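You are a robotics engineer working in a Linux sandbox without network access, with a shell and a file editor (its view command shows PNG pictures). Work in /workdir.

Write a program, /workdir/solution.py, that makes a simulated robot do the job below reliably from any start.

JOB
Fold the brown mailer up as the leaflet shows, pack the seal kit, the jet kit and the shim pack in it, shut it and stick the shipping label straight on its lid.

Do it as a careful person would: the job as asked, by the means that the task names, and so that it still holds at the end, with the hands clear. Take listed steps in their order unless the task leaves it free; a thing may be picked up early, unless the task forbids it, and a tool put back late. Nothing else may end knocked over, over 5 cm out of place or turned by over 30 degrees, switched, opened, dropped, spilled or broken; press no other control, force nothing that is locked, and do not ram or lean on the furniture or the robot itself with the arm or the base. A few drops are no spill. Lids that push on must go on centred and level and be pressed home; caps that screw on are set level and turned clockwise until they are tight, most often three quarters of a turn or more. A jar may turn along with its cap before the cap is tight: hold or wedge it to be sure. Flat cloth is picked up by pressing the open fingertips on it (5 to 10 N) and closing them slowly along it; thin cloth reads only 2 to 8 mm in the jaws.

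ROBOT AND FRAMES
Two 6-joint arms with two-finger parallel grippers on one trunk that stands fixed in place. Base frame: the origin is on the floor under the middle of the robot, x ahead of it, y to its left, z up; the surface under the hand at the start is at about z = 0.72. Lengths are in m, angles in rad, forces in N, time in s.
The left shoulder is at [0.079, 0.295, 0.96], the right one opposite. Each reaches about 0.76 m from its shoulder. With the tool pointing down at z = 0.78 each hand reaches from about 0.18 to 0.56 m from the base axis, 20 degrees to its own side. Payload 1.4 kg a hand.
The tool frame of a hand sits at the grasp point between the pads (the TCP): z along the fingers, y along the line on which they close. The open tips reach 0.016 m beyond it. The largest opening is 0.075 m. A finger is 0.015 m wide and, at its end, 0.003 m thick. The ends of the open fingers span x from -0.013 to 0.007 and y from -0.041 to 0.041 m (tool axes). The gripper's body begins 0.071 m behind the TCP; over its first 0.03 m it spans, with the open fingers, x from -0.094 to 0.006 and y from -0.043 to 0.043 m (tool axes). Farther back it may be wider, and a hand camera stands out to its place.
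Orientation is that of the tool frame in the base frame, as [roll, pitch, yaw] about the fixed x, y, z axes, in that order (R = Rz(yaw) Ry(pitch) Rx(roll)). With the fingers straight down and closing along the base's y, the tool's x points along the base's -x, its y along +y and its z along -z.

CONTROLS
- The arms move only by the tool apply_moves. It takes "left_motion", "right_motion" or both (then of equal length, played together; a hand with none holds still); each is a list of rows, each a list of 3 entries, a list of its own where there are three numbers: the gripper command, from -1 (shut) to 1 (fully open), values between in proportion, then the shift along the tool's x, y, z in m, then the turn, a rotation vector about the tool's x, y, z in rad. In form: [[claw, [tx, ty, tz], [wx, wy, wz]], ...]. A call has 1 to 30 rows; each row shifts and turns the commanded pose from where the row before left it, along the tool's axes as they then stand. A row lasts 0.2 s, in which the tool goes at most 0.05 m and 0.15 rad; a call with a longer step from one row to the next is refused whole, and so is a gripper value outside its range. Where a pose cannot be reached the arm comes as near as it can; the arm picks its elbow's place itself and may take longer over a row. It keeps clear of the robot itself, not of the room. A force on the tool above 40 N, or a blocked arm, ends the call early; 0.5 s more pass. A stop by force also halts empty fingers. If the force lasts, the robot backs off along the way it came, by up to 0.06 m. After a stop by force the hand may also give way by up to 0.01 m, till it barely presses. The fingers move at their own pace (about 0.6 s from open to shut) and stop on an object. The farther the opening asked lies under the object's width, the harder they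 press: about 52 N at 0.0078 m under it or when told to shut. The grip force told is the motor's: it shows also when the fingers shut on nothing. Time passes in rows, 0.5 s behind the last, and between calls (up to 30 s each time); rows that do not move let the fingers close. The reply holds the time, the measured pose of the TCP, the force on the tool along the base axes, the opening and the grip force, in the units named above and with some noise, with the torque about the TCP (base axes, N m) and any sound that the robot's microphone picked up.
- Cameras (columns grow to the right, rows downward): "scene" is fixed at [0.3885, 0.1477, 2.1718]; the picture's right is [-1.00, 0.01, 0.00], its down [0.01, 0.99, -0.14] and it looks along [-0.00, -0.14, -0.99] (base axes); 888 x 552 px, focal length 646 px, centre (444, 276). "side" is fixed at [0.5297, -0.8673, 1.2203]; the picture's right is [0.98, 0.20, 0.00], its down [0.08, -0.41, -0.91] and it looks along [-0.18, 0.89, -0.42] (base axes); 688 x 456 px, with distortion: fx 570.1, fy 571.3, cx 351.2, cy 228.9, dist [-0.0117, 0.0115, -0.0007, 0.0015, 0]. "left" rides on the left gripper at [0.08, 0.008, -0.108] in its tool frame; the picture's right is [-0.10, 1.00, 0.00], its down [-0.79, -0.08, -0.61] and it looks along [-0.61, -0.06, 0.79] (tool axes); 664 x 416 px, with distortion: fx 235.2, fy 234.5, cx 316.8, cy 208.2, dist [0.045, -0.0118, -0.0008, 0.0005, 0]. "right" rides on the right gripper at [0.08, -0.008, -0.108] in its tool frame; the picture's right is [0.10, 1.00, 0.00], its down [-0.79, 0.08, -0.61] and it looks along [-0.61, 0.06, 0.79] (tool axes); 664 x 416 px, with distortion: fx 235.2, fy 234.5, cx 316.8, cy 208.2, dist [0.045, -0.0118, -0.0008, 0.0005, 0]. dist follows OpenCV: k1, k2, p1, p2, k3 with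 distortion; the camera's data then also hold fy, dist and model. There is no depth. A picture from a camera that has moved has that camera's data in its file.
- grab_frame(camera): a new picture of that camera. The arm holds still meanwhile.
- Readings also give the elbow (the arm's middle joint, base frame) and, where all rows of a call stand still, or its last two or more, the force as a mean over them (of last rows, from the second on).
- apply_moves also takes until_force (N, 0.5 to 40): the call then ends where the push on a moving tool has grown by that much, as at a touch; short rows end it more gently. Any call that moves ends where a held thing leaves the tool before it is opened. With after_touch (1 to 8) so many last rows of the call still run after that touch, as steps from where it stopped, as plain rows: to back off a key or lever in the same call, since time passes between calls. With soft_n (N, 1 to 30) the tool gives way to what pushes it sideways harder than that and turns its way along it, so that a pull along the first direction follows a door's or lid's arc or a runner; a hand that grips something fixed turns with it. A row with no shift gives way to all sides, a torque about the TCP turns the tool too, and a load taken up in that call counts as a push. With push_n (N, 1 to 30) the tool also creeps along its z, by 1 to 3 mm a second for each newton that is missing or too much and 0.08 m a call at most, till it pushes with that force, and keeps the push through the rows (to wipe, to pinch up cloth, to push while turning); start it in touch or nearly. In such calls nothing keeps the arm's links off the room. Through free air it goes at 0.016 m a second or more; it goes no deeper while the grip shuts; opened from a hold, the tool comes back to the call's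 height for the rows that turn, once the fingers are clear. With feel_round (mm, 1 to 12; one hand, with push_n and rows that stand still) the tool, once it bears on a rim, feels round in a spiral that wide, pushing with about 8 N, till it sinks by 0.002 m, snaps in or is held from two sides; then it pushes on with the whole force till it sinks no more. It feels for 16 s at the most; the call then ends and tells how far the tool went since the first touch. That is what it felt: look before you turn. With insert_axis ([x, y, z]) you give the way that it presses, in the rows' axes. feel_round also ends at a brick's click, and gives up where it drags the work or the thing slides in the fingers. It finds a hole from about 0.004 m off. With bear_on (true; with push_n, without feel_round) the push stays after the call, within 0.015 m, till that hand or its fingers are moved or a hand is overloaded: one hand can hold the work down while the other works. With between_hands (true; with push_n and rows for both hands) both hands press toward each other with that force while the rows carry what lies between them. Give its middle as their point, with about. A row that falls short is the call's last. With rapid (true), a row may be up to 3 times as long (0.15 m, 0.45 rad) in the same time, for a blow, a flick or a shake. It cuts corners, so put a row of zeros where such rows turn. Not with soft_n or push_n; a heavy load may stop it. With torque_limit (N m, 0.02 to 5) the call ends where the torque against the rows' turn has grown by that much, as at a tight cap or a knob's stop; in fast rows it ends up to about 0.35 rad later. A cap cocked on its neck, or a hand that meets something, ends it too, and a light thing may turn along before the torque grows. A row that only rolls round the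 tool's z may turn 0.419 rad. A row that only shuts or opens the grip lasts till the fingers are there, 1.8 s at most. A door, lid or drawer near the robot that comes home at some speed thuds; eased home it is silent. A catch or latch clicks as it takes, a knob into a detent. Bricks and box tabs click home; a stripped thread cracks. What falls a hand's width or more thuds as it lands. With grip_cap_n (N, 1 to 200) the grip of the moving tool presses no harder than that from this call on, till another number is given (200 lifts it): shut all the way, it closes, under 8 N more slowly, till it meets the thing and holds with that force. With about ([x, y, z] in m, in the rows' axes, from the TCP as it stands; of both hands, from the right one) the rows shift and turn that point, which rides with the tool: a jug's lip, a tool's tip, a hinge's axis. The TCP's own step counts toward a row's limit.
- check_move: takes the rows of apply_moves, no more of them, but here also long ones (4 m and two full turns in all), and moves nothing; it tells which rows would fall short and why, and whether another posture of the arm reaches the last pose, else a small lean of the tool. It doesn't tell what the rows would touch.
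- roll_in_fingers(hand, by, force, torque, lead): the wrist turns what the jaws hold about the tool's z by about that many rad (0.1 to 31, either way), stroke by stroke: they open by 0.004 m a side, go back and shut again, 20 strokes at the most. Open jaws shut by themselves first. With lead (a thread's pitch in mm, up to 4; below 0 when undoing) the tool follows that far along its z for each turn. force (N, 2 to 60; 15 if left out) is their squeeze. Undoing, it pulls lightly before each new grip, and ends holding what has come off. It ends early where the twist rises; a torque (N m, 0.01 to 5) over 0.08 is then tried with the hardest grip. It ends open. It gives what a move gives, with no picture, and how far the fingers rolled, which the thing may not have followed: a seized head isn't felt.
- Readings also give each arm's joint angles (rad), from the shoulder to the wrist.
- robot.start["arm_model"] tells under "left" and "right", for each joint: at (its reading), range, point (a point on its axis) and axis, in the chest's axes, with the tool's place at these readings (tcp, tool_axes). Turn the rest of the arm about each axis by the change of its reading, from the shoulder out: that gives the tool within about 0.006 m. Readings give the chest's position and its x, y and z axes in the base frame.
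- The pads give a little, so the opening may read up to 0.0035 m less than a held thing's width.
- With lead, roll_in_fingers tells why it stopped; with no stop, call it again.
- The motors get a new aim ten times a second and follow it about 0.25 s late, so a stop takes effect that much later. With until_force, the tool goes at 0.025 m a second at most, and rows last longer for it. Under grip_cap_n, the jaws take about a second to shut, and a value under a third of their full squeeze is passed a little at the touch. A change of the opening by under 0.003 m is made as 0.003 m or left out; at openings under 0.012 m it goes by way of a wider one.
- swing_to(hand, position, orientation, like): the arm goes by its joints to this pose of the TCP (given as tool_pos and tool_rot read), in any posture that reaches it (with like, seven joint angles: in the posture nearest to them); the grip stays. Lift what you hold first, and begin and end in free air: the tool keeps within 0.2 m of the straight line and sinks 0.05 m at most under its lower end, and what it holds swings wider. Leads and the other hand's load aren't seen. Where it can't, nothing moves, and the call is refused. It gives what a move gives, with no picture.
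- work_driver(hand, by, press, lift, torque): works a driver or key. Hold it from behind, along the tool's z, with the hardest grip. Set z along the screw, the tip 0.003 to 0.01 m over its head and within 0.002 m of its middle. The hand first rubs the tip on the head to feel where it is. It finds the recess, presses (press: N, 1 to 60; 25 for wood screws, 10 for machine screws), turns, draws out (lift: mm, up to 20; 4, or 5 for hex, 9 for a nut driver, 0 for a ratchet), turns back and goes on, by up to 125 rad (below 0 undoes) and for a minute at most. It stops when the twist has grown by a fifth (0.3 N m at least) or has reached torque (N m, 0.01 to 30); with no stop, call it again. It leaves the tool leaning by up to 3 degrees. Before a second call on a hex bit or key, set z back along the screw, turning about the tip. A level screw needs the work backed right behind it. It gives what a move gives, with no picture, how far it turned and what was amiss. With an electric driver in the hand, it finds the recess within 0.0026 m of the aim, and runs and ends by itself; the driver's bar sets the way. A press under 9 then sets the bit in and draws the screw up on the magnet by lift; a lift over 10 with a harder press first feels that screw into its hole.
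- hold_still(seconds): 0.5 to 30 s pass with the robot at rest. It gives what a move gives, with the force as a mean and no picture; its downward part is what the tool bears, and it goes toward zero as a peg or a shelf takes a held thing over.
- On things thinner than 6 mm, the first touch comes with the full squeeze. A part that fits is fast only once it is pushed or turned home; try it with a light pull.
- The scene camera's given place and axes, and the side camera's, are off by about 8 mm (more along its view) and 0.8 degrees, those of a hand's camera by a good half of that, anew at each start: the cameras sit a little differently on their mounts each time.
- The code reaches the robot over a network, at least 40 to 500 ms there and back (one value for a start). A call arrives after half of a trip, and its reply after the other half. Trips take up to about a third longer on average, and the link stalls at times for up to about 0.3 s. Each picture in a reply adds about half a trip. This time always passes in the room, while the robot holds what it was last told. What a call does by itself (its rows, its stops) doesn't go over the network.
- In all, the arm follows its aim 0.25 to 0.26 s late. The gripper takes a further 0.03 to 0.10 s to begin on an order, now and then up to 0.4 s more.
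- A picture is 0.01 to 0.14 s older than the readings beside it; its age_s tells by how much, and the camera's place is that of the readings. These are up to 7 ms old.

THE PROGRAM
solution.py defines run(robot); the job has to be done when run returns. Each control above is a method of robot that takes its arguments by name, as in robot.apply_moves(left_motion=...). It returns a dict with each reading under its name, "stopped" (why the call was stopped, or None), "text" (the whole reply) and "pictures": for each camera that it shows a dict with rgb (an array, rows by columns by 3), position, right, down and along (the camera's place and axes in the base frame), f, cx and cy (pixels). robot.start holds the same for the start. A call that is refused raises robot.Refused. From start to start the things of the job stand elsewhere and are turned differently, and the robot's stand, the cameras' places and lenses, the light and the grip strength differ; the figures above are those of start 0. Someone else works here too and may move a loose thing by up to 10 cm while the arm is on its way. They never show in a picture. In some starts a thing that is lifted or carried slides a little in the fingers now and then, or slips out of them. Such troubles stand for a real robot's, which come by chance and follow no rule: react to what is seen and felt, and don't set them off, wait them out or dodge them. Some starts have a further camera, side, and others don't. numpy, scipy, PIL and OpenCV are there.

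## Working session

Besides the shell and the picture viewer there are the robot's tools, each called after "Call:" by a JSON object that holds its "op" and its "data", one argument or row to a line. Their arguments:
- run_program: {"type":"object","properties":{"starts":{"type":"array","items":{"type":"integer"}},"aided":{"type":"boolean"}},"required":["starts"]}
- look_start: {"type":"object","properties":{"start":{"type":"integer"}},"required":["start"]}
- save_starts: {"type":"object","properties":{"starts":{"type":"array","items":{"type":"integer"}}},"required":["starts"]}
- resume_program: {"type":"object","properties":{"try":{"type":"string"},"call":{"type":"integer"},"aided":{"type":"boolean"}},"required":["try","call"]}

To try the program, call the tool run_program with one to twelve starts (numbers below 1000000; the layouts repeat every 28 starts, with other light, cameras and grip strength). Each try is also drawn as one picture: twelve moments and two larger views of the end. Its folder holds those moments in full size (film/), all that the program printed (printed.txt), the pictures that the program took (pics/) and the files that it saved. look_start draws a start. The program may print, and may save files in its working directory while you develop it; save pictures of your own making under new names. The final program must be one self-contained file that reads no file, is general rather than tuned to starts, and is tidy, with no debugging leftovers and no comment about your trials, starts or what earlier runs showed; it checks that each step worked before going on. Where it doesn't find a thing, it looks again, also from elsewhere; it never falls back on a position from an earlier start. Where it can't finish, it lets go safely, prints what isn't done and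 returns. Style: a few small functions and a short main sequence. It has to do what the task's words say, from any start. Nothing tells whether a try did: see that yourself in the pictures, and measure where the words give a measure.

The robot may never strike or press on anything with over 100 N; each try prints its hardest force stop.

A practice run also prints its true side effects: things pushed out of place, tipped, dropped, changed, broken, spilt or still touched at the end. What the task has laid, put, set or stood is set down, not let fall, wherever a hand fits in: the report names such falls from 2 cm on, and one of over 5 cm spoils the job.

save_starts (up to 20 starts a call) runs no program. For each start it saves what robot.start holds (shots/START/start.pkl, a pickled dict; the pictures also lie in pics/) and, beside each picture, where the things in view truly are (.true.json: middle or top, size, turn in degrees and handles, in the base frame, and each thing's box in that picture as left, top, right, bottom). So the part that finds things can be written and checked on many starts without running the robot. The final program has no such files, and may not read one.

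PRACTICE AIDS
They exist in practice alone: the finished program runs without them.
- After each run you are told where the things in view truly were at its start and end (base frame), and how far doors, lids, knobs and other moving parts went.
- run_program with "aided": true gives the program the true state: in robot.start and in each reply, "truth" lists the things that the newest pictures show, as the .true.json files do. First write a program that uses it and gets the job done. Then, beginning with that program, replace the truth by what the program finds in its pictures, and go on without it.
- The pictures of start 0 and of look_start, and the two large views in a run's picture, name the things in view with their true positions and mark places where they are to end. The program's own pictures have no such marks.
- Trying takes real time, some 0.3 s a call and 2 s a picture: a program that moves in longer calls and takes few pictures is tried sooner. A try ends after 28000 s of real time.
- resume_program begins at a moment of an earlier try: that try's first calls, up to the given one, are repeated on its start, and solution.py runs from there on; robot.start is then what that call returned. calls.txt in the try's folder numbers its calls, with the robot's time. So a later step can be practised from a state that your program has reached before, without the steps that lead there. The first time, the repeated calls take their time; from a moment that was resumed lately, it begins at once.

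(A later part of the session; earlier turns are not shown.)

Call:
{"op": "run_program", "data": {
  "starts": [24,3,18,13,25,23],
  "aided": true
}}

```text
start 24: the program ran to its end; ended at 665 s after 299 calls; force stops 0; side effects: none; picture: runs/079_start24/film.png
truly, at the start (base frame, m): brown mailer middle [0.377, -0.019, 0.721], turned -99.0 degrees; seal kit middle [0.435, 0.419, 0.74], turned -98.0 degrees; brown mailer inside top [0.381, -0.02, 0.723], turned -99.0 degrees; jet kit middle [0.593, 0.397, 0.74], turned -98.0 degrees; shim pack middle [0.514, 0.408, 0.74], turned -98.0 degrees; shipping label middle [0.529, -0.328, 0.795], turned -68.0 degrees; label feeder middle [0.564, -0.314, 0.757], turned -68.0 degrees; brown mailer right inner wall middle [0.344, -0.233, 0.721], turned to 0.0 degrees (shut 90.0, open 0.0); brown mailer right wall top middle [0.35, -0.195, 0.721], turned to 0.0 degrees (shut 90.0, open 0.0); brown mailer right outer wall middle [0.356, -0.157, 0.721], turned to 0.0 degrees (shut 90.0, open 0.0); brown mailer right back ear middle [0.452, -0.16, 0.721], turned to 0.0 degrees (shut 90.0, open 0.0); brown mailer right lid wing middle [0.55, -0.166, 0.721], turned to 0.0 degrees (shut 90.0, open 0.0); brown mailer right front ear middle [0.263, -0.131, 0.721], turned to -0.0 degrees (shut 90.0, open 0.0); parts order board middle [0.512, 0.398, 0.734], turned 172.0 degrees; brown mailer left inner wall middle [0.41, 0.194, 0.721], turned to 0.0 degrees (shut 90.0, open 0.0)
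truly, at the end (base frame, m): brown mailer middle [0.411, 0.11, 0.721], turned -88.0 degrees; seal kit middle [0.403, 0.454, 0.74], turned -100.0 degrees; brown mailer inside top [0.415, 0.11, 0.723], turned -88.0 degrees; jet kit middle [0.561, 0.427, 0.74], turned -100.0 degrees; shim pack middle [0.482, 0.44, 0.74], turned -100.0 degrees; shipping label middle [0.529, -0.328, 0.795], turned -68.0 degrees; brown mailer left lid wing middle [0.479, 0.23, 0.852], turned to 0.0 degrees (shut 90.0, open 0.0); brown mailer right lid wing middle [0.486, -0.007, 0.852], turned to 0.0 degrees (shut 90.0, open 0.0); brown mailer right inner wall middle [0.416, -0.048, 0.772], turned to 70.3 degrees (shut 90.0, open 0.0); brown mailer right wall top middle [0.416, -0.065, 0.741], turned to 40.0 degrees (shut 90.0, open 0.0); brown mailer left wall top middle [0.408, 0.21, 0.793], turned to 81.2 degrees (shut 90.0, open 0.0); parts order board middle [0.48, 0.43, 0.734], turned 170.0 degrees; brown mailer left outer wall middle [0.408, 0.213, 0.757], turned to 89.7 degrees (shut 90.0, open 0.0); brown mailer right outer wall middle [0.415, -0.028, 0.73], turned to 13.2 degrees (shut 90.0, open 0.0); brown mailer right front ear middle [0.381, 0.008, 0.755], turned to 88.9 degrees (shut 90.0, open 0.0); brown mailer left inner wall middle [0.408, 0.206, 0.759], turned to 98.2 degrees (shut 90.0, open 0.0)
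truly, parts that move: brown mailer right inner wall turns from 90 (shut) to 0 (open) degrees: 0 at the start, 0 to 123.5 on the way, 70.3 at the end; brown mailer right wall top turns from 90 (shut) to 0 (open) degrees: 0 at the start, -0.2 to 70.3 on the way, 40 at the end; brown mailer right outer wall turns from 90 (shut) to 0 (open) degrees: 0 at the start, -0.5 to 90.4 on the way, 13.2 at the end; brown mailer right back ear turns from 90 (shut) to 0 (open) degrees: 0 at the start, 0 to 172 on the way, 92.6 at the end; brown mailer right lid wing turns from 90 (shut) to 0 (open) degrees: 0 at the start, 0 to 0 on the way, 0 at the end; brown mailer right front ear turns from 90 (shut) to 0 (open) degrees: -0 at the start, -78.9 to 159.9 on the way, 88.9 at the end; brown mailer left inner wall turns from 90 (shut) to 0 (open) degrees: 0 at the start, 0 to 123.4 on the way, 98.2 at the end; brown mailer left wall top turns from 90 (shut) to 0 (open) degrees: 0 at the start, -0.2 to 86.4 on the way, 81.2 at the end
FAILED step 10 the right side does not lock 295 656

start 3: the program ran to its end; ended at 556 s after 252 calls; force stops 0; side effects: post board was pushed out of place; picture: runs/079_start3/film.png
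truly, at the start (base frame, m): brown mailer middle [0.275, -0.105, 0.721], turned -89.0 degrees; seal kit middle [0.385, 0.393, 0.74], turned 178.0 degrees; brown mailer inside top [0.279, -0.105, 0.723], turned -89.0 degrees; jet kit middle [0.379, 0.233, 0.74], turned 178.0 degrees; shim pack middle [0.382, 0.313, 0.74], turned 178.0 degrees; shipping label middle [0.471, -0.33, 0.795], turned -95.0 degrees; brown mailer left inner wall middle [0.271, 0.111, 0.721], turned to 0.0 degrees (shut 90.0, open 0.0); parts order board middle [0.372, 0.314, 0.734], turned 88.0 degrees; brown mailer back wall middle [0.372, -0.103, 0.721], turned to -0.0 degrees (shut 90.0, open 0.0); brown mailer left wall top middle [0.272, 0.073, 0.721], turned to 0.0 degrees (shut 90.0, open 0.0); brown mailer left back ear middle [0.368, 0.025, 0.721], turned to 0.0 degrees (shut 90.0, open 0.0); brown mailer left outer wall middle [0.273, 0.034, 0.721], turned to 0.0 degrees (shut 90.0, open 0.0); brown mailer front wall middle [0.179, -0.107, 0.721], turned to 0.0 degrees (shut 90.0, open 0.0); brown mailer right back ear middle [0.373, -0.23, 0.721], turned to 0.0 degrees (shut 90.0, open 0.0); brown mailer right outer wall middle [0.278, -0.244, 0.721], turned to 0.0 degrees (shut 90.0, open 0.0); brown mailer lid middle [0.468, -0.101, 0.721], turned to -0.0 degrees (shut 90.0, open 0.0)
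truly, at the end (base frame, m): brown mailer middle [0.398, 0.017, 0.722], turned -90.0 degrees; seal kit middle [0.376, 0.479, 0.74], turned -124.0 degrees; brown mailer inside top [0.402, 0.017, 0.723], turned -90.0 degrees; jet kit middle [0.508, 0.389, 0.74], turned -124.0 degrees; shim pack middle [0.442, 0.434, 0.74], turned -124.0 degrees; shipping label middle [0.471, -0.33, 0.795], turned -95.0 degrees; brown mailer left wall top middle [0.397, 0.166, 0.779], turned to 45.4 degrees (shut 90.0, open 0.0); brown mailer left inner wall middle [0.397, 0.135, 0.799], turned to 55.8 degrees (shut 90.0, open 0.0); brown mailer right inner wall middle [0.399, -0.196, 0.735], turned to 23.2 degrees (shut 90.0, open 0.0); label feeder middle [0.509, -0.333, 0.757], turned -95.0 degrees; brown mailer right wall top middle [0.399, -0.161, 0.722], turned to 0.1 degrees (shut 90.0, open 0.0); brown mailer left outer wall middle [0.397, 0.143, 0.749], turned to 49.5 degrees (shut 90.0, open 0.0); brown mailer right front ear middle [0.362, -0.084, 0.757], turned to 88.8 degrees (shut 90.0, open 0.0); brown mailer right back ear middle [0.472, -0.091, 0.763], turned to 71.9 degrees (shut 90.0, open 0.0); brown mailer left front ear middle [0.361, 0.117, 0.757], turned to 88.7 degrees (shut 90.0, open 0.0); brown mailer left back ear middle [0.47, 0.118, 0.764], turned to 88.3 degrees (shut 90.0, open 0.0)
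truly, parts that move: brown mailer left inner wall turns from 90 (shut) to 0 (open) degrees: 0 at the start, -0.1 to 100.9 on the way, 55.8 at the end; brown mailer back wall turns from 90 (shut) to 0 (open) degrees: -0 at the start, -0 to 92.2 on the way, 36.3 at the end; brown mailer left wall top turns from 90 (shut) to 0 (open) degrees: 0 at the start, -0.3 to 90.6 on the way, 45.4 at the end; brown mailer left back ear turns from 90 (shut) to 0 (open) degrees: 0 at the start, 0 to 172 on the way, 88.3 at the end; brown mailer left outer wall turns from 90 (shut) to 0 (open) degrees: 0 at the start, -0.3 to 90.4 on the way, 49.5 at the end; brown mailer front wall turns from 90 (shut) to 0 (open) degrees: 0 at the start, 0 to 162 on the way, 86.5 at the end; brown mailer right back ear turns from 90 (shut) to 0 (open) degrees: 0 at the start, 0 to 172 on the way, 71.9 at the end; brown mailer right outer wall turns from 90 (shut) to 0 (open) degrees: 0 at the start, -0.3 to 0.7 on the way, 0 at the end
FAILED step 9 the left side does not lock 248 546

start 18: the program ran to its end; ended at 550 s after 225 calls; force stops 0; side effects: post board was pushed out of place; picture: runs/079_start18/film.png
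truly, at the start (base frame, m): brown mailer middle [0.414, -0.129, 0.721], turned -58.0 degrees; seal kit middle [0.602, 0.241, 0.74], turned 95.0 degrees; brown mailer inside top [0.418, -0.127, 0.723], turned -58.0 degrees; jet kit middle [0.442, 0.226, 0.74], turned 95.0 degrees; shim pack middle [0.522, 0.234, 0.74], turned 95.0 degrees; shipping label middle [0.57, -0.438, 0.795], turned -74.0 degrees; brown mailer left inner wall middle [0.301, 0.055, 0.721], turned to 0.0 degrees (shut 90.0, open 0.0); brown mailer left wall top middle [0.321, 0.022, 0.721], turned to 0.0 degrees (shut 90.0, open 0.0); brown mailer left outer wall middle [0.341, -0.011, 0.721], turned to 0.0 degrees (shut 90.0, open 0.0); brown mailer left back ear middle [0.429, 0.03, 0.721], turned to 0.0 degrees (shut 90.0, open 0.0); brown mailer left front ear middle [0.266, -0.071, 0.721], turned to -0.0 degrees (shut 90.0, open 0.0); brown mailer left lid wing middle [0.516, 0.073, 0.721], turned to 0.0 degrees (shut 90.0, open 0.0); brown mailer back wall middle [0.497, -0.078, 0.721], turned to -0.0 degrees (shut 90.0, open 0.0); parts order board middle [0.521, 0.243, 0.734], turned 5.0 degrees; brown mailer front wall middle [0.332, -0.18, 0.721], turned to 0.0 degrees (shut 90.0, open 0.0); brown mailer lid middle [0.578, -0.028, 0.721], turned to -0.0 degrees (shut 90.0, open 0.0)
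truly, at the end (base frame, m): brown mailer middle [0.345, -0.005, 0.722], turned -92.0 degrees; seal kit middle [0.564, 0.31, 0.74], turned 79.0 degrees; brown mailer inside top [0.349, -0.005, 0.723], turned -92.0 degrees; jet kit middle [0.407, 0.34, 0.74], turned 79.0 degrees; shim pack middle [0.486, 0.325, 0.74], turned 79.0 degrees; shipping label middle [0.57, -0.438, 0.795], turned -74.0 degrees; brown mailer left inner wall middle [0.351, 0.208, 0.737], turned to 25.3 degrees (shut 90.0, open 0.0); brown mailer right inner wall middle [0.34, -0.217, 0.737], turned to 26.4 degrees (shut 90.0, open 0.0); brown mailer left wall top middle [0.35, 0.173, 0.722], turned to 0.5 degrees (shut 90.0, open 0.0); brown mailer right wall top middle [0.341, -0.183, 0.722], turned to 0.2 degrees (shut 90.0, open 0.0); brown mailer left front ear middle [0.272, 0.117, 0.758], turned to -44.8 degrees (shut 90.0, open 0.0); brown mailer right front ear middle [0.279, -0.13, 0.756], turned to -11.2 degrees (shut 90.0, open 0.0); brown mailer left back ear middle [0.419, 0.092, 0.764], turned to 91.7 degrees (shut 90.0, open 0.0); brown mailer left outer wall middle [0.349, 0.134, 0.721], turned to -0.0 degrees (shut 90.0, open 0.0); brown mailer right back ear middle [0.414, -0.106, 0.764], turned to 91.3 degrees (shut 90.0, open 0.0); brown mailer right outer wall middle [0.342, -0.144, 0.722], turned to 0.0 degrees (shut 90.0, open 0.0)
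truly, parts that move: brown mailer left inner wall turns from 90 (shut) to 0 (open) degrees: 0 at the start, 0 to 60.8 on the way, 25.3 at the end; brown mailer left wall top turns from 90 (shut) to 0 (open) degrees: 0 at the start, -0.4 to 4.5 on the way, 0.5 at the end; brown mailer left outer wall turns from 90 (shut) to 0 (open) degrees: 0 at the start, -0.1 to 0.3 on the way, -0 at the end; brown mailer left back ear turns from 90 (shut) to 0 (open) degrees: 0 at the start, 0 to 172 on the way, 91.7 at the end; brown mailer left front ear turns from 90 (shut) to 0 (open) degrees: -0 at the start, -78.9 to 0.1 on the way, -44.8 at the end; brown mailer left lid wing turns from 90 (shut) to 0 (open) degrees: 0 at the start, 0 to 0.1 on the way, 0.1 at the end; brown mailer back wall turns from 90 (shut) to 0 (open) degrees: -0 at the start, -0 to 92.2 on the way, 38.3 at the end; brown mailer front wall turns from 90 (shut) to 0 (open) degrees: 0 at the start, 0 to 161.8 on the way, 96.6 at the end
FAILED step 7 the right front ear does not fold 221 537

start 13: the program ran to its end; ended at 468 s after 217 calls; force stops 2, the hardest at 40 N; side effects: post board was pushed out of place; picture: runs/079_start13/film.png
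truly, at the start (base frame, m): brown mailer middle [0.332, 0.057, 0.721], turned -73.0 degrees; seal kit middle [0.541, 0.374, 0.74], turned 94.0 degrees; brown mailer inside top [0.336, 0.058, 0.723], turned -73.0 degrees; jet kit middle [0.381, 0.364, 0.74], turned 94.0 degrees; shim pack middle [0.461, 0.369, 0.74], turned 94.0 degrees; shipping label middle [0.431, -0.324, 0.795], turned -87.0 degrees; brown mailer front wall middle [0.239, 0.029, 0.721], turned to 0.0 degrees (shut 90.0, open 0.0); brown mailer right front ear middle [0.277, -0.093, 0.721], turned to -0.0 degrees (shut 90.0, open 0.0); brown mailer right outer wall middle [0.372, -0.076, 0.721], turned to 0.0 degrees (shut 90.0, open 0.0); brown mailer left inner wall middle [0.27, 0.264, 0.721], turned to 0.0 degrees (shut 90.0, open 0.0); parts order board middle [0.46, 0.379, 0.734], turned 4.0 degrees; brown mailer right wall top middle [0.383, -0.114, 0.721], turned to 0.0 degrees (shut 90.0, open 0.0); brown mailer left wall top middle [0.281, 0.227, 0.721], turned to 0.0 degrees (shut 90.0, open 0.0); brown mailer left front ear middle [0.203, 0.152, 0.721], turned to -0.0 degrees (shut 90.0, open 0.0); brown mailer back wall middle [0.425, 0.085, 0.721], turned to -0.0 degrees (shut 90.0, open 0.0); brown mailer left back ear middle [0.387, 0.206, 0.721], turned to 0.0 degrees (shut 90.0, open 0.0)
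truly, at the end (base frame, m): brown mailer middle [0.362, 0.051, 0.722], turned -89.0 degrees; seal kit middle [0.519, 0.424, 0.74], turned 92.0 degrees; brown mailer inside top [0.366, 0.051, 0.723], turned -89.0 degrees; jet kit middle [0.359, 0.417, 0.74], turned 92.0 degrees; shim pack middle [0.439, 0.421, 0.74], turned 92.0 degrees; shipping label middle [0.431, -0.324, 0.795], turned -87.0 degrees; brown mailer right inner wall middle [0.365, -0.162, 0.737], turned to 25.6 degrees (shut 90.0, open 0.0); brown mailer left inner wall middle [0.36, 0.265, 0.733], turned to 19.5 degrees (shut 90.0, open 0.0); label feeder middle [0.469, -0.322, 0.757], turned -87.0 degrees; brown mailer left wall top middle [0.36, 0.229, 0.722], turned to -0.2 degrees (shut 90.0, open 0.0); brown mailer right wall top middle [0.365, -0.127, 0.722], turned to 0.1 degrees (shut 90.0, open 0.0); brown mailer right front ear middle [0.299, -0.076, 0.756], turned to -16.1 degrees (shut 90.0, open 0.0); brown mailer left front ear middle [0.284, 0.169, 0.758], turned to -44.8 degrees (shut 90.0, open 0.0); brown mailer left back ear middle [0.434, 0.152, 0.764], turned to 90.2 degrees (shut 90.0, open 0.0); brown mailer left outer wall middle [0.361, 0.19, 0.722], turned to 0.0 degrees (shut 90.0, open 0.0); brown mailer left lid wing middle [0.53, 0.172, 0.796], turned to 0.1 degrees (shut 90.0, open 0.0)
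truly, parts that move: brown mailer front wall turns from 90 (shut) to 0 (open) degrees: 0 at the start, 0 to 162 on the way, 96.7 at the end; brown mailer right front ear turns from 90 (shut) to 0 (open) degrees: -0 at the start, -78.9 to -0 on the way, -16.1 at the end; brown mailer right outer wall turns from 90 (shut) to 0 (open) degrees: 0 at the start, 0 to 0.1 on the way, 0 at the end; brown mailer left inner wall turns from 90 (shut) to 0 (open) degrees: 0 at the start, 0 to 49.8 on the way, 19.5 at the end; brown mailer right wall top turns from 90 (shut) to 0 (open) degrees: 0 at the start, -0.4 to 1.3 on the way, 0.1 at the end; brown mailer left wall top turns from 90 (shut) to 0 (open) degrees: 0 at the start, -0.2 to 3.7 on the way, -0.2 at the end; brown mailer left front ear turns from 90 (shut) to 0 (open) degrees: -0 at the start, -78.9 to 0.1 on the way, -44.8 at the end; brown mailer back wall turns from 90 (shut) to 0 (open) degrees: -0 at the start, -0 to 92.2 on the way, 35.3 at the end
FAILED step 7 the right front ear does not fold 213 457

start 25: the program ran to its end; ended at 647 s after 299 calls; force stops 0; side effects: post board was pushed out of place; picture: runs/079_start25/film.png
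truly, at the start (base frame, m): brown mailer middle [0.3, 0.018, 0.721], turned -87.0 degrees; seal kit middle [0.405, 0.431, 0.74], turned -115.0 degrees; brown mailer inside top [0.304, 0.018, 0.723], turned -87.0 degrees; jet kit middle [0.551, 0.365, 0.74], turned -115.0 degrees; shim pack middle [0.478, 0.398, 0.74], turned -115.0 degrees; shipping label middle [0.469, -0.25, 0.795], turned -76.0 degrees; brown mailer front wall middle [0.203, 0.013, 0.721], turned to 0.0 degrees (shut 90.0, open 0.0); brown mailer back wall middle [0.397, 0.023, 0.721], turned to -0.0 degrees (shut 90.0, open 0.0); brown mailer right outer wall middle [0.307, -0.121, 0.721], turned to 0.0 degrees (shut 90.0, open 0.0); brown mailer right front ear middle [0.211, -0.114, 0.721], turned to -0.0 degrees (shut 90.0, open 0.0); brown mailer left outer wall middle [0.292, 0.157, 0.721], turned to 0.0 degrees (shut 90.0, open 0.0); brown mailer left front ear middle [0.197, 0.141, 0.721], turned to -0.0 degrees (shut 90.0, open 0.0); brown mailer right wall top middle [0.309, -0.159, 0.721], turned to 0.0 degrees (shut 90.0, open 0.0); brown mailer right back ear middle [0.402, -0.104, 0.721], turned to 0.0 degrees (shut 90.0, open 0.0); brown mailer left back ear middle [0.389, 0.151, 0.721], turned to 0.0 degrees (shut 90.0, open 0.0); brown mailer left wall top middle [0.29, 0.196, 0.721], turned to 0.0 degrees (shut 90.0, open 0.0)
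truly, at the end (base frame, m): brown mailer middle [0.404, 0.242, 0.721], turned -90.0 degrees; seal kit middle [0.403, 0.525, 0.74], turned -116.0 degrees; brown mailer inside top [0.408, 0.242, 0.723], turned -90.0 degrees; jet kit middle [0.547, 0.455, 0.74], turned -116.0 degrees; shim pack middle [0.475, 0.49, 0.74], turned -116.0 degrees; shipping label middle [0.469, -0.25, 0.795], turned -76.0 degrees; brown mailer left lid wing middle [0.474, 0.36, 0.852], turned to 0.1 degrees (shut 90.0, open 0.0); brown mailer tuck flap middle [0.48, 0.242, 0.944], turned to -0.2 degrees (shut 90.0, open 0.0); brown mailer left wall top middle [0.405, 0.342, 0.793], turned to 77.0 degrees (shut 90.0, open 0.0); brown mailer lid middle [0.473, 0.242, 0.852], turned to -0.5 degrees (shut 90.0, open 0.0); brown mailer right lid wing middle [0.473, 0.123, 0.853], turned to 0.0 degrees (shut 90.0, open 0.0); brown mailer left inner wall middle [0.405, 0.338, 0.759], turned to 102.3 degrees (shut 90.0, open 0.0); brown mailer left outer wall middle [0.405, 0.346, 0.757], turned to 89.7 degrees (shut 90.0, open 0.0); brown mailer left front ear middle [0.371, 0.342, 0.756], turned to 89.6 degrees (shut 90.0, open 0.0); brown mailer left back ear middle [0.44, 0.342, 0.757], turned to 89.5 degrees (shut 90.0, open 0.0); brown mailer right inner wall middle [0.403, 0.083, 0.774], turned to 67.6 degrees (shut 90.0, open 0.0)
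truly, parts that move: brown mailer front wall turns from 90 (shut) to 0 (open) degrees: 0 at the start, 0 to 161.4 on the way, 89.4 at the end; brown mailer back wall turns from 90 (shut) to 0 (open) degrees: -0 at the start, -0.1 to 92.2 on the way, 86.8 at the end; brown mailer right outer wall turns from 90 (shut) to 0 (open) degrees: 0 at the start, -0.1 to 90.4 on the way, 13.7 at the end; brown mailer right front ear turns from 90 (shut) to 0 (open) degrees: -0 at the start, -78.8 to 160.7 on the way, 89.2 at the end; brown mailer left outer wall turns from 90 (shut) to 0 (open) degrees: 0 at the start, -0.1 to 90.4 on the way, 89.7 at the end; brown mailer left front ear turns from 90 (shut) to 0 (open) degrees: -0 at the start, -78.8 to 164.7 on the way, 89.6 at the end; brown mailer right wall top turns from 90 (shut) to 0 (open) degrees: 0 at the start, -0.2 to 71.2 on the way, 40.3 at the end; brown mailer right back ear turns from 90 (shut) to 0 (open) degrees: 0 at the start, 0 to 172 on the way, 92.7 at the end
FAILED step 10 the right side does not lock 295 638

start 23: the program ran to its end; ended at 616 s after 293 calls; force stops 0; side effects: post board was pushed out of place; picture: runs/079_start23/film.png
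truly, at the start (base frame, m): brown mailer middle [0.308, -0.122, 0.721], turned -122.0 degrees; seal kit middle [0.404, 0.297, 0.74], turned -140.0 degrees; brown mailer inside top [0.312, -0.124, 0.723], turned -122.0 degrees; jet kit middle [0.508, 0.175, 0.74], turned -140.0 degrees; shim pack middle [0.456, 0.236, 0.74], turned -140.0 degrees; shipping label middle [0.407, -0.502, 0.795], turned -70.0 degrees; brown mailer front wall middle [0.226, -0.071, 0.721], turned to 0.0 degrees (shut 90.0, open 0.0); brown mailer back wall middle [0.391, -0.173, 0.721], turned to -0.0 degrees (shut 90.0, open 0.0); brown mailer right outer wall middle [0.235, -0.241, 0.721], turned to 0.0 degrees (shut 90.0, open 0.0); brown mailer right front ear middle [0.16, -0.181, 0.721], turned to -0.0 degrees (shut 90.0, open 0.0); brown mailer right back ear middle [0.322, -0.281, 0.721], turned to 0.0 degrees (shut 90.0, open 0.0); brown mailer left outer wall middle [0.381, -0.004, 0.721], turned to 0.0 degrees (shut 90.0, open 0.0); brown mailer right wall top middle [0.215, -0.274, 0.721], turned to 0.0 degrees (shut 90.0, open 0.0); brown mailer left front ear middle [0.294, 0.037, 0.721], turned to -0.0 degrees (shut 90.0, open 0.0); brown mailer left back ear middle [0.457, -0.064, 0.721], turned to 0.0 degrees (shut 90.0, open 0.0); brown mailer left wall top middle [0.402, 0.029, 0.721], turned to 0.0 degrees (shut 90.0, open 0.0)
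truly, at the end (base frame, m): brown mailer middle [0.401, -0.035, 0.738], turned -92.0 degrees; seal kit middle [0.38, 0.361, 0.74], turned -98.0 degrees; brown mailer inside top [0.405, -0.035, 0.738], turned -92.0 degrees; jet kit middle [0.539, 0.339, 0.74], turned -98.0 degrees; shim pack middle [0.46, 0.35, 0.74], turned -98.0 degrees; shipping label middle [0.407, -0.502, 0.795], turned -70.0 degrees; brown mailer left inner wall middle [0.419, 0.123, 0.785], turned to 71.0 degrees (shut 90.0, open 0.0); brown mailer right inner wall middle [0.399, -0.248, 0.753], turned to 26.1 degrees (shut 90.0, open 0.0); brown mailer left wall top middle [0.411, 0.14, 0.754], turned to 39.1 degrees (shut 90.0, open 0.0); brown mailer right wall top middle [0.396, -0.213, 0.738], turned to 0.2 degrees (shut 90.0, open 0.0); brown mailer left front ear middle [0.381, 0.067, 0.778], turned to 87.2 degrees (shut 90.0, open 0.0); brown mailer right front ear middle [0.375, -0.137, 0.778], turned to 85.4 degrees (shut 90.0, open 0.0); brown mailer left outer wall middle [0.407, 0.103, 0.744], turned to 11.7 degrees (shut 90.0, open 0.0); parts order board middle [0.459, 0.34, 0.734], turned 172.0 degrees; brown mailer right outer wall middle [0.397, -0.174, 0.738], turned to 0.3 degrees (shut 90.0, open 0.0); brown mailer right back ear middle [0.478, -0.138, 0.76], turned to 89.0 degrees (shut 90.0, open 0.0)
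truly, parts that move: brown mailer front wall turns from 90 (shut) to 0 (open) degrees: 0 at the start, 0 to 161.7 on the way, 91.8 at the end; brown mailer back wall turns from 90 (shut) to 0 (open) degrees: -0 at the start, -0 to 92.2 on the way, 89.5 at the end; brown mailer right outer wall turns from 90 (shut) to 0 (open) degrees: 0 at the start, -0.1 to 0.6 on the way, 0.3 at the end; brown mailer right front ear turns from 90 (shut) to 0 (open) degrees: -0 at the start, -78.9 to 162.5 on the way, 85.4 at the end; brown mailer right back ear turns from 90 (shut) to 0 (open) degrees: 0 at the start, 0 to 172 on the way, 89 at the end; brown mailer left outer wall turns from 90 (shut) to 0 (open) degrees: 0 at the start, -0.1 to 90.4 on the way, 11.7 at the end; brown mailer right wall top turns from 90 (shut) to 0 (open) degrees: 0 at the start, -0.2 to 4.4 on the way, 0.2 at the end; brown mailer left front ear turns from 90 (shut) to 0 (open) degrees: -0 at the start, -78.9 to 165 on the way, 87.2 at the end
FAILED step 9 the left side does not lock 289 606
```

```bash
cd /workdir; dev/lg 079_start18 7 | cut -c1-150 | head -24; echo; dev/lg 079_start13 7 | cut -c1-150 | head -16
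```

```text
==== 7 fold the front ears call 185 sim 442 real 666
189 450s press:922 L -156,-2,5 e-1,-2,2 F0,-0,10 w30 M0,2,1/-0
190 456s act:1132 R 112,-66,61 e-5,22,10 F3,2,6 w75 M0,2,1/-0 F=118
191 458s act:1133 R 118,-29,65 e-17,20,12 F-1,0,4 w0 M0,2,1/-0 rfe=0
   raise missed the ear act:1137
196 474s travel:673 R 218,-2,170 e-2,-2,-0 F1,2,1 w50 L -221,-1,171 e-1,-1,1 F1,-1,-0 w50 M-10,1,2/-1
   LOOK#17 pic67 344,-23/-90.5 moved -1,11/-0.6 err -3,1/0.5 rfe -50>-12(-12) F 96>97(97?)
200 482s press:922 L -156,-1,5 e-1,-1,2 F-0,1,13 w30 M1,3,1/-0
201 488s act:1132 R 111,-68,62 e-6,20,11 F1,1,7 w75 M1,3,1/-0 F=117
202 490s act:1133 R 118,-34,62 e-17,15,9 F-1,-3,3 w0 M1,3,1/-0 rfe=1
   raise missed the ear act:1137
207 506s travel:673 R 220,0,169 e-0,-2,-1 F-0,-0,1 w50 L -221,-1,171 e-1,1,1 F2,-1,-0 w50 M-8,1,2/-0
   LOOK#18 pic70 343,-14/-90.9 moved -1,9/-0.4 err -3,1/0.1 rfe -12>-12(-12) F 97>97(97?)
211 515s press:922 L -155,1,5 e-0,1,2 F-1,-0,12 w30 M1,3,1/-0
212 520s act:1132 R 112,-65,60 e-5,23,10 F4,1,7 w75 M1,3,1/-0 F=120
213 522s act:1133 R 117,-33,63 e-18,16,10 F-1,1,4 w0 M1,3,1/-0 rfe=2
   raise missed the ear act:1137
218 537s travel:673 R 219,1,170 e-1,-3,0 F-0,-1,-1 w50 L -220,-4,173 e0,-1,3 F2,-2,0 w50 M-9,2,2/-1
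   LOOK#19 pic73 343,-3/-91.6 moved -0,10/-0.6 err -2,2/0.4 rfe -12>-11(-11) F 97>96(97?)
==== FAILED 7 GiveUp('the right front ear does not fold')
TRUTH liw=25 lwt=0 low=-0 lbe=92 lfe=-45 lw=0 B=38 F=97 LID=-0 rfe=-11 row=0 rwt=0 riw=26 rbe=91 TK=-0 rw=0

==== 7 fold the front ears call 175 sim 371 real 584
179 378s press:922 L -154,-1,4 e1,-1,1 F-0,2,16 w29 M-3,2,1/0
180 384s act:1132 R 113,-65,61 e-4,22,11 F4,1,6 w75 M-3,2,1/0 F=117
181 386s act:1133 R 121,-34,63 e-14,15,10 F-1,-0,3 w0 M-3,2,1/0 rfe=-1
   raise missed the ear act:1137
186 400s travel:673 R 220,-6,170 e-0,-0,0 F-1,-1,0 w50 L -220,2,168 e0,-4,-2 F1,-1,0 w50 M-11,2,2/0
   LOOK#16 pic64 364,29/-88.6 moved -1,7/-0.1 err -2,-3/-0.6 rfe -44>-16(-16) F 97>97(97?)
190 407s press:922 L -154,-1,4 e1,-1,1 F-0,0,14 w29 M-3,2,1/1
191 !! act:1132 stopped in row 24 (right hand): the force on the tool passed its limit at 40 N (the readin 
193 UPSET act:1132 stopped in row 24 (right hand): the forc M-3,2,2/1 F=99
198 428s travel:673 R 220,-6,170 e0,-1,-0 F-1,-3,-1 w50 L -220,6,171 e0,1,1 F0,-2,-0 w50 M-12,0,2/-0
   LOOK#17 pic67 362,38/-89.1 moved -2,9/-0.5 err -2,-3/-0.1 rfe -16>-16(-16) F 97>97(97?)
202 436s press:922 L -155,0,4 e-0,0,1 F-0,3,15 w29 M-3,2,1/0
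203 !! act:1132 stopped in row 24 (right hand): the force on the tool passed its limit at 40 N (the readin 
205 UPSET act:1132 stopped in row 24 (right hand): the forc M-3,2,2/0
210 457s travel:673 R 219,-4,169 e-1,-1,-1 F-0,-1,-1 w50 L -220,2,169 e0,-1,-1 F1,-1,-1 w50 M-13,0,2/0
```

```bash
cd /workdir; dev/lg 079_start24 10 | cut -c1-170 | head -17; echo; dev/lg 079_start25 10 | cut -c1-170 | head -17; echo; dev/lg 077_start18 10 | cut -c1-170 | head -18
```

```text
==== 10 roll the right side call 237 sim 532 real 861
241 541s take_wall:1222 L -102,8,35 e-1,3,0 F-0,-2,0 w9 M-5,12,2/0 liw=96 lwt=84 B=88
242 544s carry_box:1233 L -96,9,34 e5,4,-1 F2,1,1 w9 M3,13,1/-1
243 546s act:1247 L -95,7,33 e6,2,-2 F1,-2,7 w9 M3,13,1/-1
244 547s travel:673 R 221,-1,171 e1,-1,1 F1,-2,0 w50 M3,13,1/-1
   LOOK#22 pic80 395,103/-90.6 moved -0,-3/-0.6 err -13,-0/0.4
247 554s roll_side:1164 R 197,-13,40 e-7,3,10 F2,-1,-3 w0 L -98,7,33 e7,3,-2 F1,1,6 w9 M-0,13,1/-0 riw=47 rwt=9 row=7
248 557s roll_side:1173 R 116,5,99 e-8,-3,3 F2,0,1 w30 L -97,7,34 e8,3,-2 F-1,-1,5 w9 M-1,13,1/1 riw=37 rwt=6 row=83 rfe=89
249 559s roll_side:1173 R 106,2,78 e2,-6,-4 F3,-1,5 w60 L -96,7,34 e8,3,-1 F-0,-0,6 w9 M-1,13,1/1 riw=63 rwt=31 row=90 rbe=90
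250 560s roll_side:1173 R 96,3,52 e5,-5,-3 F2,-2,5 w66 L -96,7,34 e8,3,-2 F-1,-1,7 w9 M-1,13,1/1 riw=92 rwt=36 row=83
251 561s roll_side:1173 R 110,2,23 e18,-6,-8 F3,-2,2 w50 L -98,7,33 e7,3,-2 F1,3,6 w9 M1,13,1/1 riw=119 rwt=49 row=90
252 562s roll_side:1173 R 101,5,21 e3,-3,-0 F0,-1,1 w20 L -98,7,33 e6,3,-2 F2,1,7 w9 M1,14,2/1 riw=124
253 566s latch_side:1182 R 99,10,22 e-3,-4,2 F4,-2,4 w10 M-4,15,2/2 riw=122 rwt=58
254 568s latch_side:1185 R 98,11,19 e-4,-3,4 F-1,-1,13 w14 M-4,15,1/2 riw=119
255 570s latch_side:1189 R 100,10,18 e-2,-4,3 F5,-4,19 w10 M-4,15,1/2 rwt=62
256 572s latch_side:1189 R 98,10,18 e-4,-4,3 F0,-2,16 w14 M-4,15,1/3 riw=115
257 575s latch_side:1189 R 99,9,17 e-3,-5,2 F2,-1,22 w10 M-4,15,1/3 rwt=66

==== 10 roll the right side call 234 sim 511 real 820
238 520s take_wall:1222 L -101,9,37 e-0,4,2 F0,0,1 w10 M-5,9,2/0 B=87
239 524s carry_box:1233 L -94,11,37 e7,6,2 F0,1,1 w9 M2,9,1/-1 F=88
240 525s act:1247 L -95,10,36 e6,5,1 F1,-0,5 w9 M2,9,1/-1
241 528s travel:673 R 220,-3,172 e0,-3,2 F1,-1,-1 w50 M2,9,1/-1
   LOOK#22 pic80 396,240/-91.2 moved 1,-4/-1.2 err -8,-2/-0.2
244 534s roll_side:1164 R 196,-10,42 e-8,5,12 F2,0,-1 w0 L -98,7,36 e7,5,1 F1,1,6 w9 M-2,8,1/0 row=9 rwt=8 riw=44
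245 537s roll_side:1173 R 114,3,99 e-10,-4,2 F9,-4,2 w30 L -97,7,36 e8,5,1 F-0,1,5 w9 M-2,8,1/0 row=84 rfe=89 rwt=7 riw=38
246 538s roll_side:1173 R 104,3,79 e0,-5,-3 F4,-0,4 w60 L -96,7,36 e9,4,1 F-1,1,5 w9 M-2,8,1/0 row=90 rwt=25 rbe=90 riw=65
247 540s roll_side:1173 R 93,6,55 e2,-2,-1 F4,-2,4 w65 L -96,7,36 e9,4,1 F-1,-0,6 w9 M-2,8,1/0 row=82 riw=99
248 541s roll_side:1173 R 105,7,24 e13,-1,-7 F-1,-1,2 w50 L -98,6,36 e7,4,1 F-0,3,6 w9 M-2,8,1/0 row=90 rwt=30 riw=132
249 542s roll_side:1173 R 99,7,21 e1,-1,-0 F8,-3,2 w21 L -96,6,36 e9,4,1 F1,2,5 w9 M1,8,2/0 rwt=40 riw=129
250 545s latch_side:1182 R 101,11,22 e-1,-3,2 F-1,-0,1 w9 M-1,9,2/2 rwt=57 riw=122
251 547s latch_side:1185 R 99,10,19 e-3,-4,4 F7,-4,13 w14 M-2,9,1/2 rwt=54
252 550s latch_side:1189 R 102,10,17 e-0,-4,2 F4,-2,17 w9 M-2,9,1/2 rwt=59 riw=120
253 553s latch_side:1189 R 101,11,17 e-1,-3,2 F-2,1,16 w14 M-2,9,1/2 rwt=65 riw=112
254 555s latch_side:1189 R 102,10,16 e0,-4,1 F5,-2,21 w10 M-2,9,1/2 rwt=67 riw=113

==== 10 roll the right side call 277 sim 673 real 1125
281 683s take_wall:1209 L -101,8,36 e-0,3,1 F-1,0,0 w9 M0,3,2/-1 liw=95 lwt=85 B=88
282 686s carry_box:1220 L -98,12,35 e3,7,0 F-0,0,1 w9 M3,7,1/0
283 687s act:1234 L -98,10,34 e3,5,-1 F0,2,7 w9 M3,7,1/0
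   LOOK#25 pic91 400,-34/-90.6 moved 5,-1/-0.6 err -2,2/-0.6
287 696s roll_side:1151 R 197,-13,37 e-7,2,7 F2,1,-0 w0 L -98,4,34 e4,5,-1 F-1,2,6 w9 M2,2,1/1 rfe=86 row=6 rwt=8 riw=48
288 699s roll_side:1160 R 118,4,96 e-5,-4,-1 F3,-4,2 w30 L -97,4,34 e5,5,-1 F-1,2,7 w9 M2,2,1/1 rfe=89 row=82 riw=41
289 700s roll_side:1160 R 108,2,77 e4,-6,-5 F3,-0,4 w60 L -97,4,34 e4,5,-1 F-4,1,6 w9 M2,2,1/1 rfe=90 row=90 rwt=31 riw=67 rbe=90
290 702s roll_side:1160 R 92,2,51 e1,-6,-5 F-1,-1,3 w65 L -97,4,34 e5,5,-1 F-3,-0,8 w9 M2,2,1/1 row=84 rwt=29 riw=99
291 703s roll_side:1160 R 109,0,23 e17,-8,-8 F-0,-1,3 w50 L -96,4,34 e5,5,-1 F1,2,8 w9 M5,2,1/1 row=90 rwt=38 riw=127
292 705s roll_side:1160 R 102,4,21 e4,-4,-0 F2,-5,5 w20 L -95,4,34 e7,5,-1 F1,0,7 w9 M7,3,1/2 rwt=44
293 708s latch_side:1169 R 103,8,21 e1,-6,1 F6,-5,6 w11 M5,5,2/3 rwt=58 riw=121
294 711s latch_side:1172 R 103,10,20 e1,-4,5 F0,-2,17 w14 M4,5,1/3 riw=119
295 714s latch_side:1176 R 104,10,20 e2,-4,5 F5,-5,23 w11 M4,5,1/3 rwt=60
296 716s latch_side:1176 R 103,10,20 e1,-4,5 F0,-4,23 w14 M4,5,1/3 rwt=62 riw=116
297 718s latch_side:1176 R 106,9,18 e4,-5,3 F5,-6,28 w11 M4,5,1/3 rwt=64
298 721s latch_side:1176 R 105,9,18 e3,-5,3 F2,-4,27 w14 M4,5,1/3 rwt=70 riw=108
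299 723s latch_side:1176 R 105,6,14 e3,-8,-1 F6,-4,30 w10 M4,5,1/3 rwt=72
```

```bash
cd /workdir; f() { dev/lg $1 $2 | grep -E "roll_side|latch|!!" | head -${3:-14} | sed -E "s/^[0-9]+ [0-9]+s //; s/ $4 [-0-9,]+ e[-0-9,]+ F[-0-9,]+ w[0-9]+//; s/roll_side:[0-9]+/r/; s/latch_side:[0-9]+/l/" | cut -c1-130; echo; }; f 079_start24 9 12 R; f 079_start25 9 12 R; f 079_start3 9 9 R;  f 079_start23 9 16 R; dev/lg 079_start24 10 | sed -n 18,24p | cut -c1-100;  dev/lg 079_start25 10 | sed -n 18,24p | cut -c1-100
```

```text
r L -199,-12,36 e4,3,6 F-2,0,0 w0 M-1,10,1/1 liw=45 lwt=7 low=6 B=84
r L -120,7,97 e4,-1,1 F-2,-0,2 w30 M-4,13,1/0 liw=40 low=81
r L -109,3,77 e-5,-5,-5 F-5,-3,5 w60 M-4,12,1/0 liw=64 lwt=33 low=90 lbe=91
r L -98,2,50 e-7,-6,-5 F1,1,3 w66 M-12,10,1/0 rbe=89 liw=93 lwt=35 low=84 lbe=90
r L -113,3,24 e-21,-6,-8 F0,-1,1 w50 M-13,10,2/-1 rfe=87 liw=116 lwt=46 lfe=90 low=89
r L -103,9,23 e-5,1,1 F-2,-1,3 w20 M-10,13,1/-2 rbe=87 liw=123 lwt=48
l L -103,13,23 e-1,-1,3 F-4,-3,4 w10 M-6,15,2/-2 liw=122 lwt=58
l L -103,14,21 e-1,-0,6 F-0,-4,19 w14 M-6,16,1/-3 lwt=56
l L -104,12,20 e-2,-2,5 F-6,-6,23 w10 M-6,16,1/-3 lwt=59
l L -102,14,20 e-0,-0,5 F-0,-3,22 w14 M-6,16,1/-3 liw=114 lwt=62
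l L -104,12,18 e-2,-2,3 F-6,-6,28 w10 M-6,16,1/-3 lwt=67
l L -102,13,19 e0,-1,4 F-1,-4,27 w14 M-6,16,1/-3 liw=108 lwt=69

r L -198,-13,38 e6,2,8 F-2,1,-1 w0 M-2,6,2/1 B=84 low=7 lwt=8 liw=42
r L -116,5,98 e7,-2,2 F-2,-1,2 w30 M-5,7,2/-0 low=84 lwt=6 liw=35
r L -107,2,79 e-4,-6,-3 F-3,-1,4 w59 M-4,5,1/-0 low=90 lwt=37 liw=56
r L -101,-4,46 e-10,-12,-10 F1,-0,3 w66 M-13,1,2/1 low=85 lfe=89 rbe=88 lbe=89 lwt=58 liw=75
r L -109,-1,26 e-17,-9,-5 F1,-0,2 w51 M-14,3,2/-1 rfe=84 low=88 rbe=86 lwt=65 liw=94
r L -108,5,21 e-10,-3,-0 F-3,-1,1 w20 M-13,6,2/-2 low=90 liw=110
l L -100,12,21 e2,-2,1 F-3,-2,5 w10 M-3,10,2/-2 rfe=85 lwt=62 liw=118
l L -100,14,19 e2,-0,4 F-2,-4,15 w14 M-4,11,1/-3 liw=115
l L -101,13,18 e1,-1,3 F-4,-6,23 w11 M-4,11,1/-3 lwt=64
l L -100,14,18 e2,-0,3 F-1,-3,21 w14 M-4,11,1/-3 lwt=66 liw=111
l L -100,12,17 e2,-2,2 F-7,-3,27 w10 M-4,11,1/-3 lwt=71 liw=109
231 !! l  heard: click, click

r L -197,-14,36 e6,1,6 F-2,1,-1 w0 M6,3,2/1 liw=39 B=83 lwt=9 low=8
r L -115,2,96 e9,-6,-1 F-1,-1,1 w30 M4,5,3/1/T1 liw=28 lwt=5 low=87
r L -107,1,77 e-4,-7,-5 F-4,-2,4 w59 M4,4,1/1 liw=47 lwt=45 lbe=91 low=90
r L -100,-2,45 e-10,-10,-11 F0,1,4 w65 M-3,2,2/-0 liw=65 lwt=69 lbe=89 low=86 rfe=88 lfe=89
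r L -112,-1,22 e-20,-9,-9 F-1,-0,2 w50 M-4,3,2/-1 liw=74 lwt=91 low=89 rbe=87 rfe=86
223 !! r stopped in row 3 (left hand): the held thing left the tool; the commanded pose is now the  
225 UPSET r stopped in row 3 (left hand): the held t M1,8,2/-2 liw=101 lwt=71

r L -197,-10,38 e6,5,8 F-1,1,-1 w0 M4,-1,1/-1 B=86 low=7 lwt=8 liw=44
r L -117,5,99 e7,-3,2 F-2,-1,1 w30 M3,-2,2/0 low=84 lwt=6 liw=35
r L -108,2,80 e-5,-6,-2 F-3,-0,4 w60 M3,-3,1/0 low=90 lwt=32 liw=59
r L -98,1,50 e-7,-7,-6 F0,1,5 w65 M-2,-5,1/0 low=84 lwt=44 liw=86
r L -113,2,22 e-21,-6,-9 F-2,-3,2 w50 M-4,-4,2/0/T1 rbe=88 low=89 lfe=90 lwt=58 liw=108
r L -104,7,21 e-6,-1,-1 F-2,-1,1 w20 M-3,-2,2/-1 lwt=56 liw=116
l L -103,13,22 e-1,-1,2 F-4,-2,4 w10 M0,1,2/-3 rfe=88 lwt=59 liw=120
l L -102,13,21 e-0,-1,6 F0,-1,15 w14 M0,1,2/-3 lwt=57
l L -104,13,19 e-2,-1,4 F-4,-2,22 w10 M1,1,2/-3 lwt=59
l L -104,14,19 e-2,0,4 F-1,-1,20 w12 M1,1,2/-3 lwt=65 liw=115
l L -104,13,18 e-2,-1,3 F-5,-3,24 w10 M1,1,1/-3
l L -103,14,18 e-1,-0,3 F-1,-2,23 w14 M1,1,1/-3 lwt=69 liw=108
l L -106,11,15 e-4,-3,-0 F-4,-4,28 w10 M1,1,1/-3 liw=111
l L -106,11,15 e-4,-3,-0 F-1,-3,26 w14 M1,1,1/-3 liw=109
l L -108,9,11 e-6,-5,-4 F-5,-4,28 w10 M1,1,1/-3 liw=110
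l L -107,9,11 e-5,-5,-4 F-2,-1,27 w14 M1,1,1/-3 liw=109

258 577s latch_side:1189 R 98,10,17 e-4,-4,2 F-2,-1,21 w14 M-4,15,1/3 riw=108 rwt=69
259 579s latch_side:1189 R 100,8,15 e-2,-6,-0 F3,-4,25 w10 M-4,15,1/3 riw=111
260 582s latch_side:1189 R 101,7,13 e-1,-7,-2 F-1,-2,24 w14 M-4,15,1/3 riw=109
261 584s latch_side:1189 R 103,5,11 e1,-9,-4 F4,-2,27 w10 M-4,15,1/3
262 586s latch_side:1189 R 101,6,12 e-1,-8,-3 F-1,-1,26 w14 M-4,15,1/3
263 589s latch_side:1190 R 104,-18,97 e2,2,-3 F2,-1,-1 w30 M-3,13,1/2 riw=71 rwt=40 row=52
264 591s leave_wall:1237 L -106,4,105 e-2,0,-5 F-1,-1,-2 w40 M-3,13,1/1 lwt=83
255 557s latch_side:1189 R 101,10,16 e-1,-4,1 F1,-1,21 w14 M-2,9,1/2 rwt=68 riw=109
256 560s latch_side:1189 R 104,9,13 e2,-5,-2 F4,-3,23 w10 M-2,9,1/2 rwt=70
257 562s latch_side:1189 R 103,9,12 e1,-5,-3 F-1,-1,24 w14 M-2,9,1/2
258 !! latch_side:1189 stopped in row 5 (right hand): the arm was blocked; the commanded pose is now
260 UPSET latch_side:1189 stopped in row 5 (right hand): the arm w M-5,13,2/1/T1
265 578s travel:673 R 219,3,171 e-1,-2,1 F0,-2,-0 w50 L -90,-2,171 e-0,-0,1 F-1,-1,-0 w50 M-3,7,1/0
   LOOK#23 pic83 395,239/-91.1 moved -1,-1/0.1 err -8,-4/-0.1 row 90>52(83?) rwt 85>47(41) riw 95>65
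```

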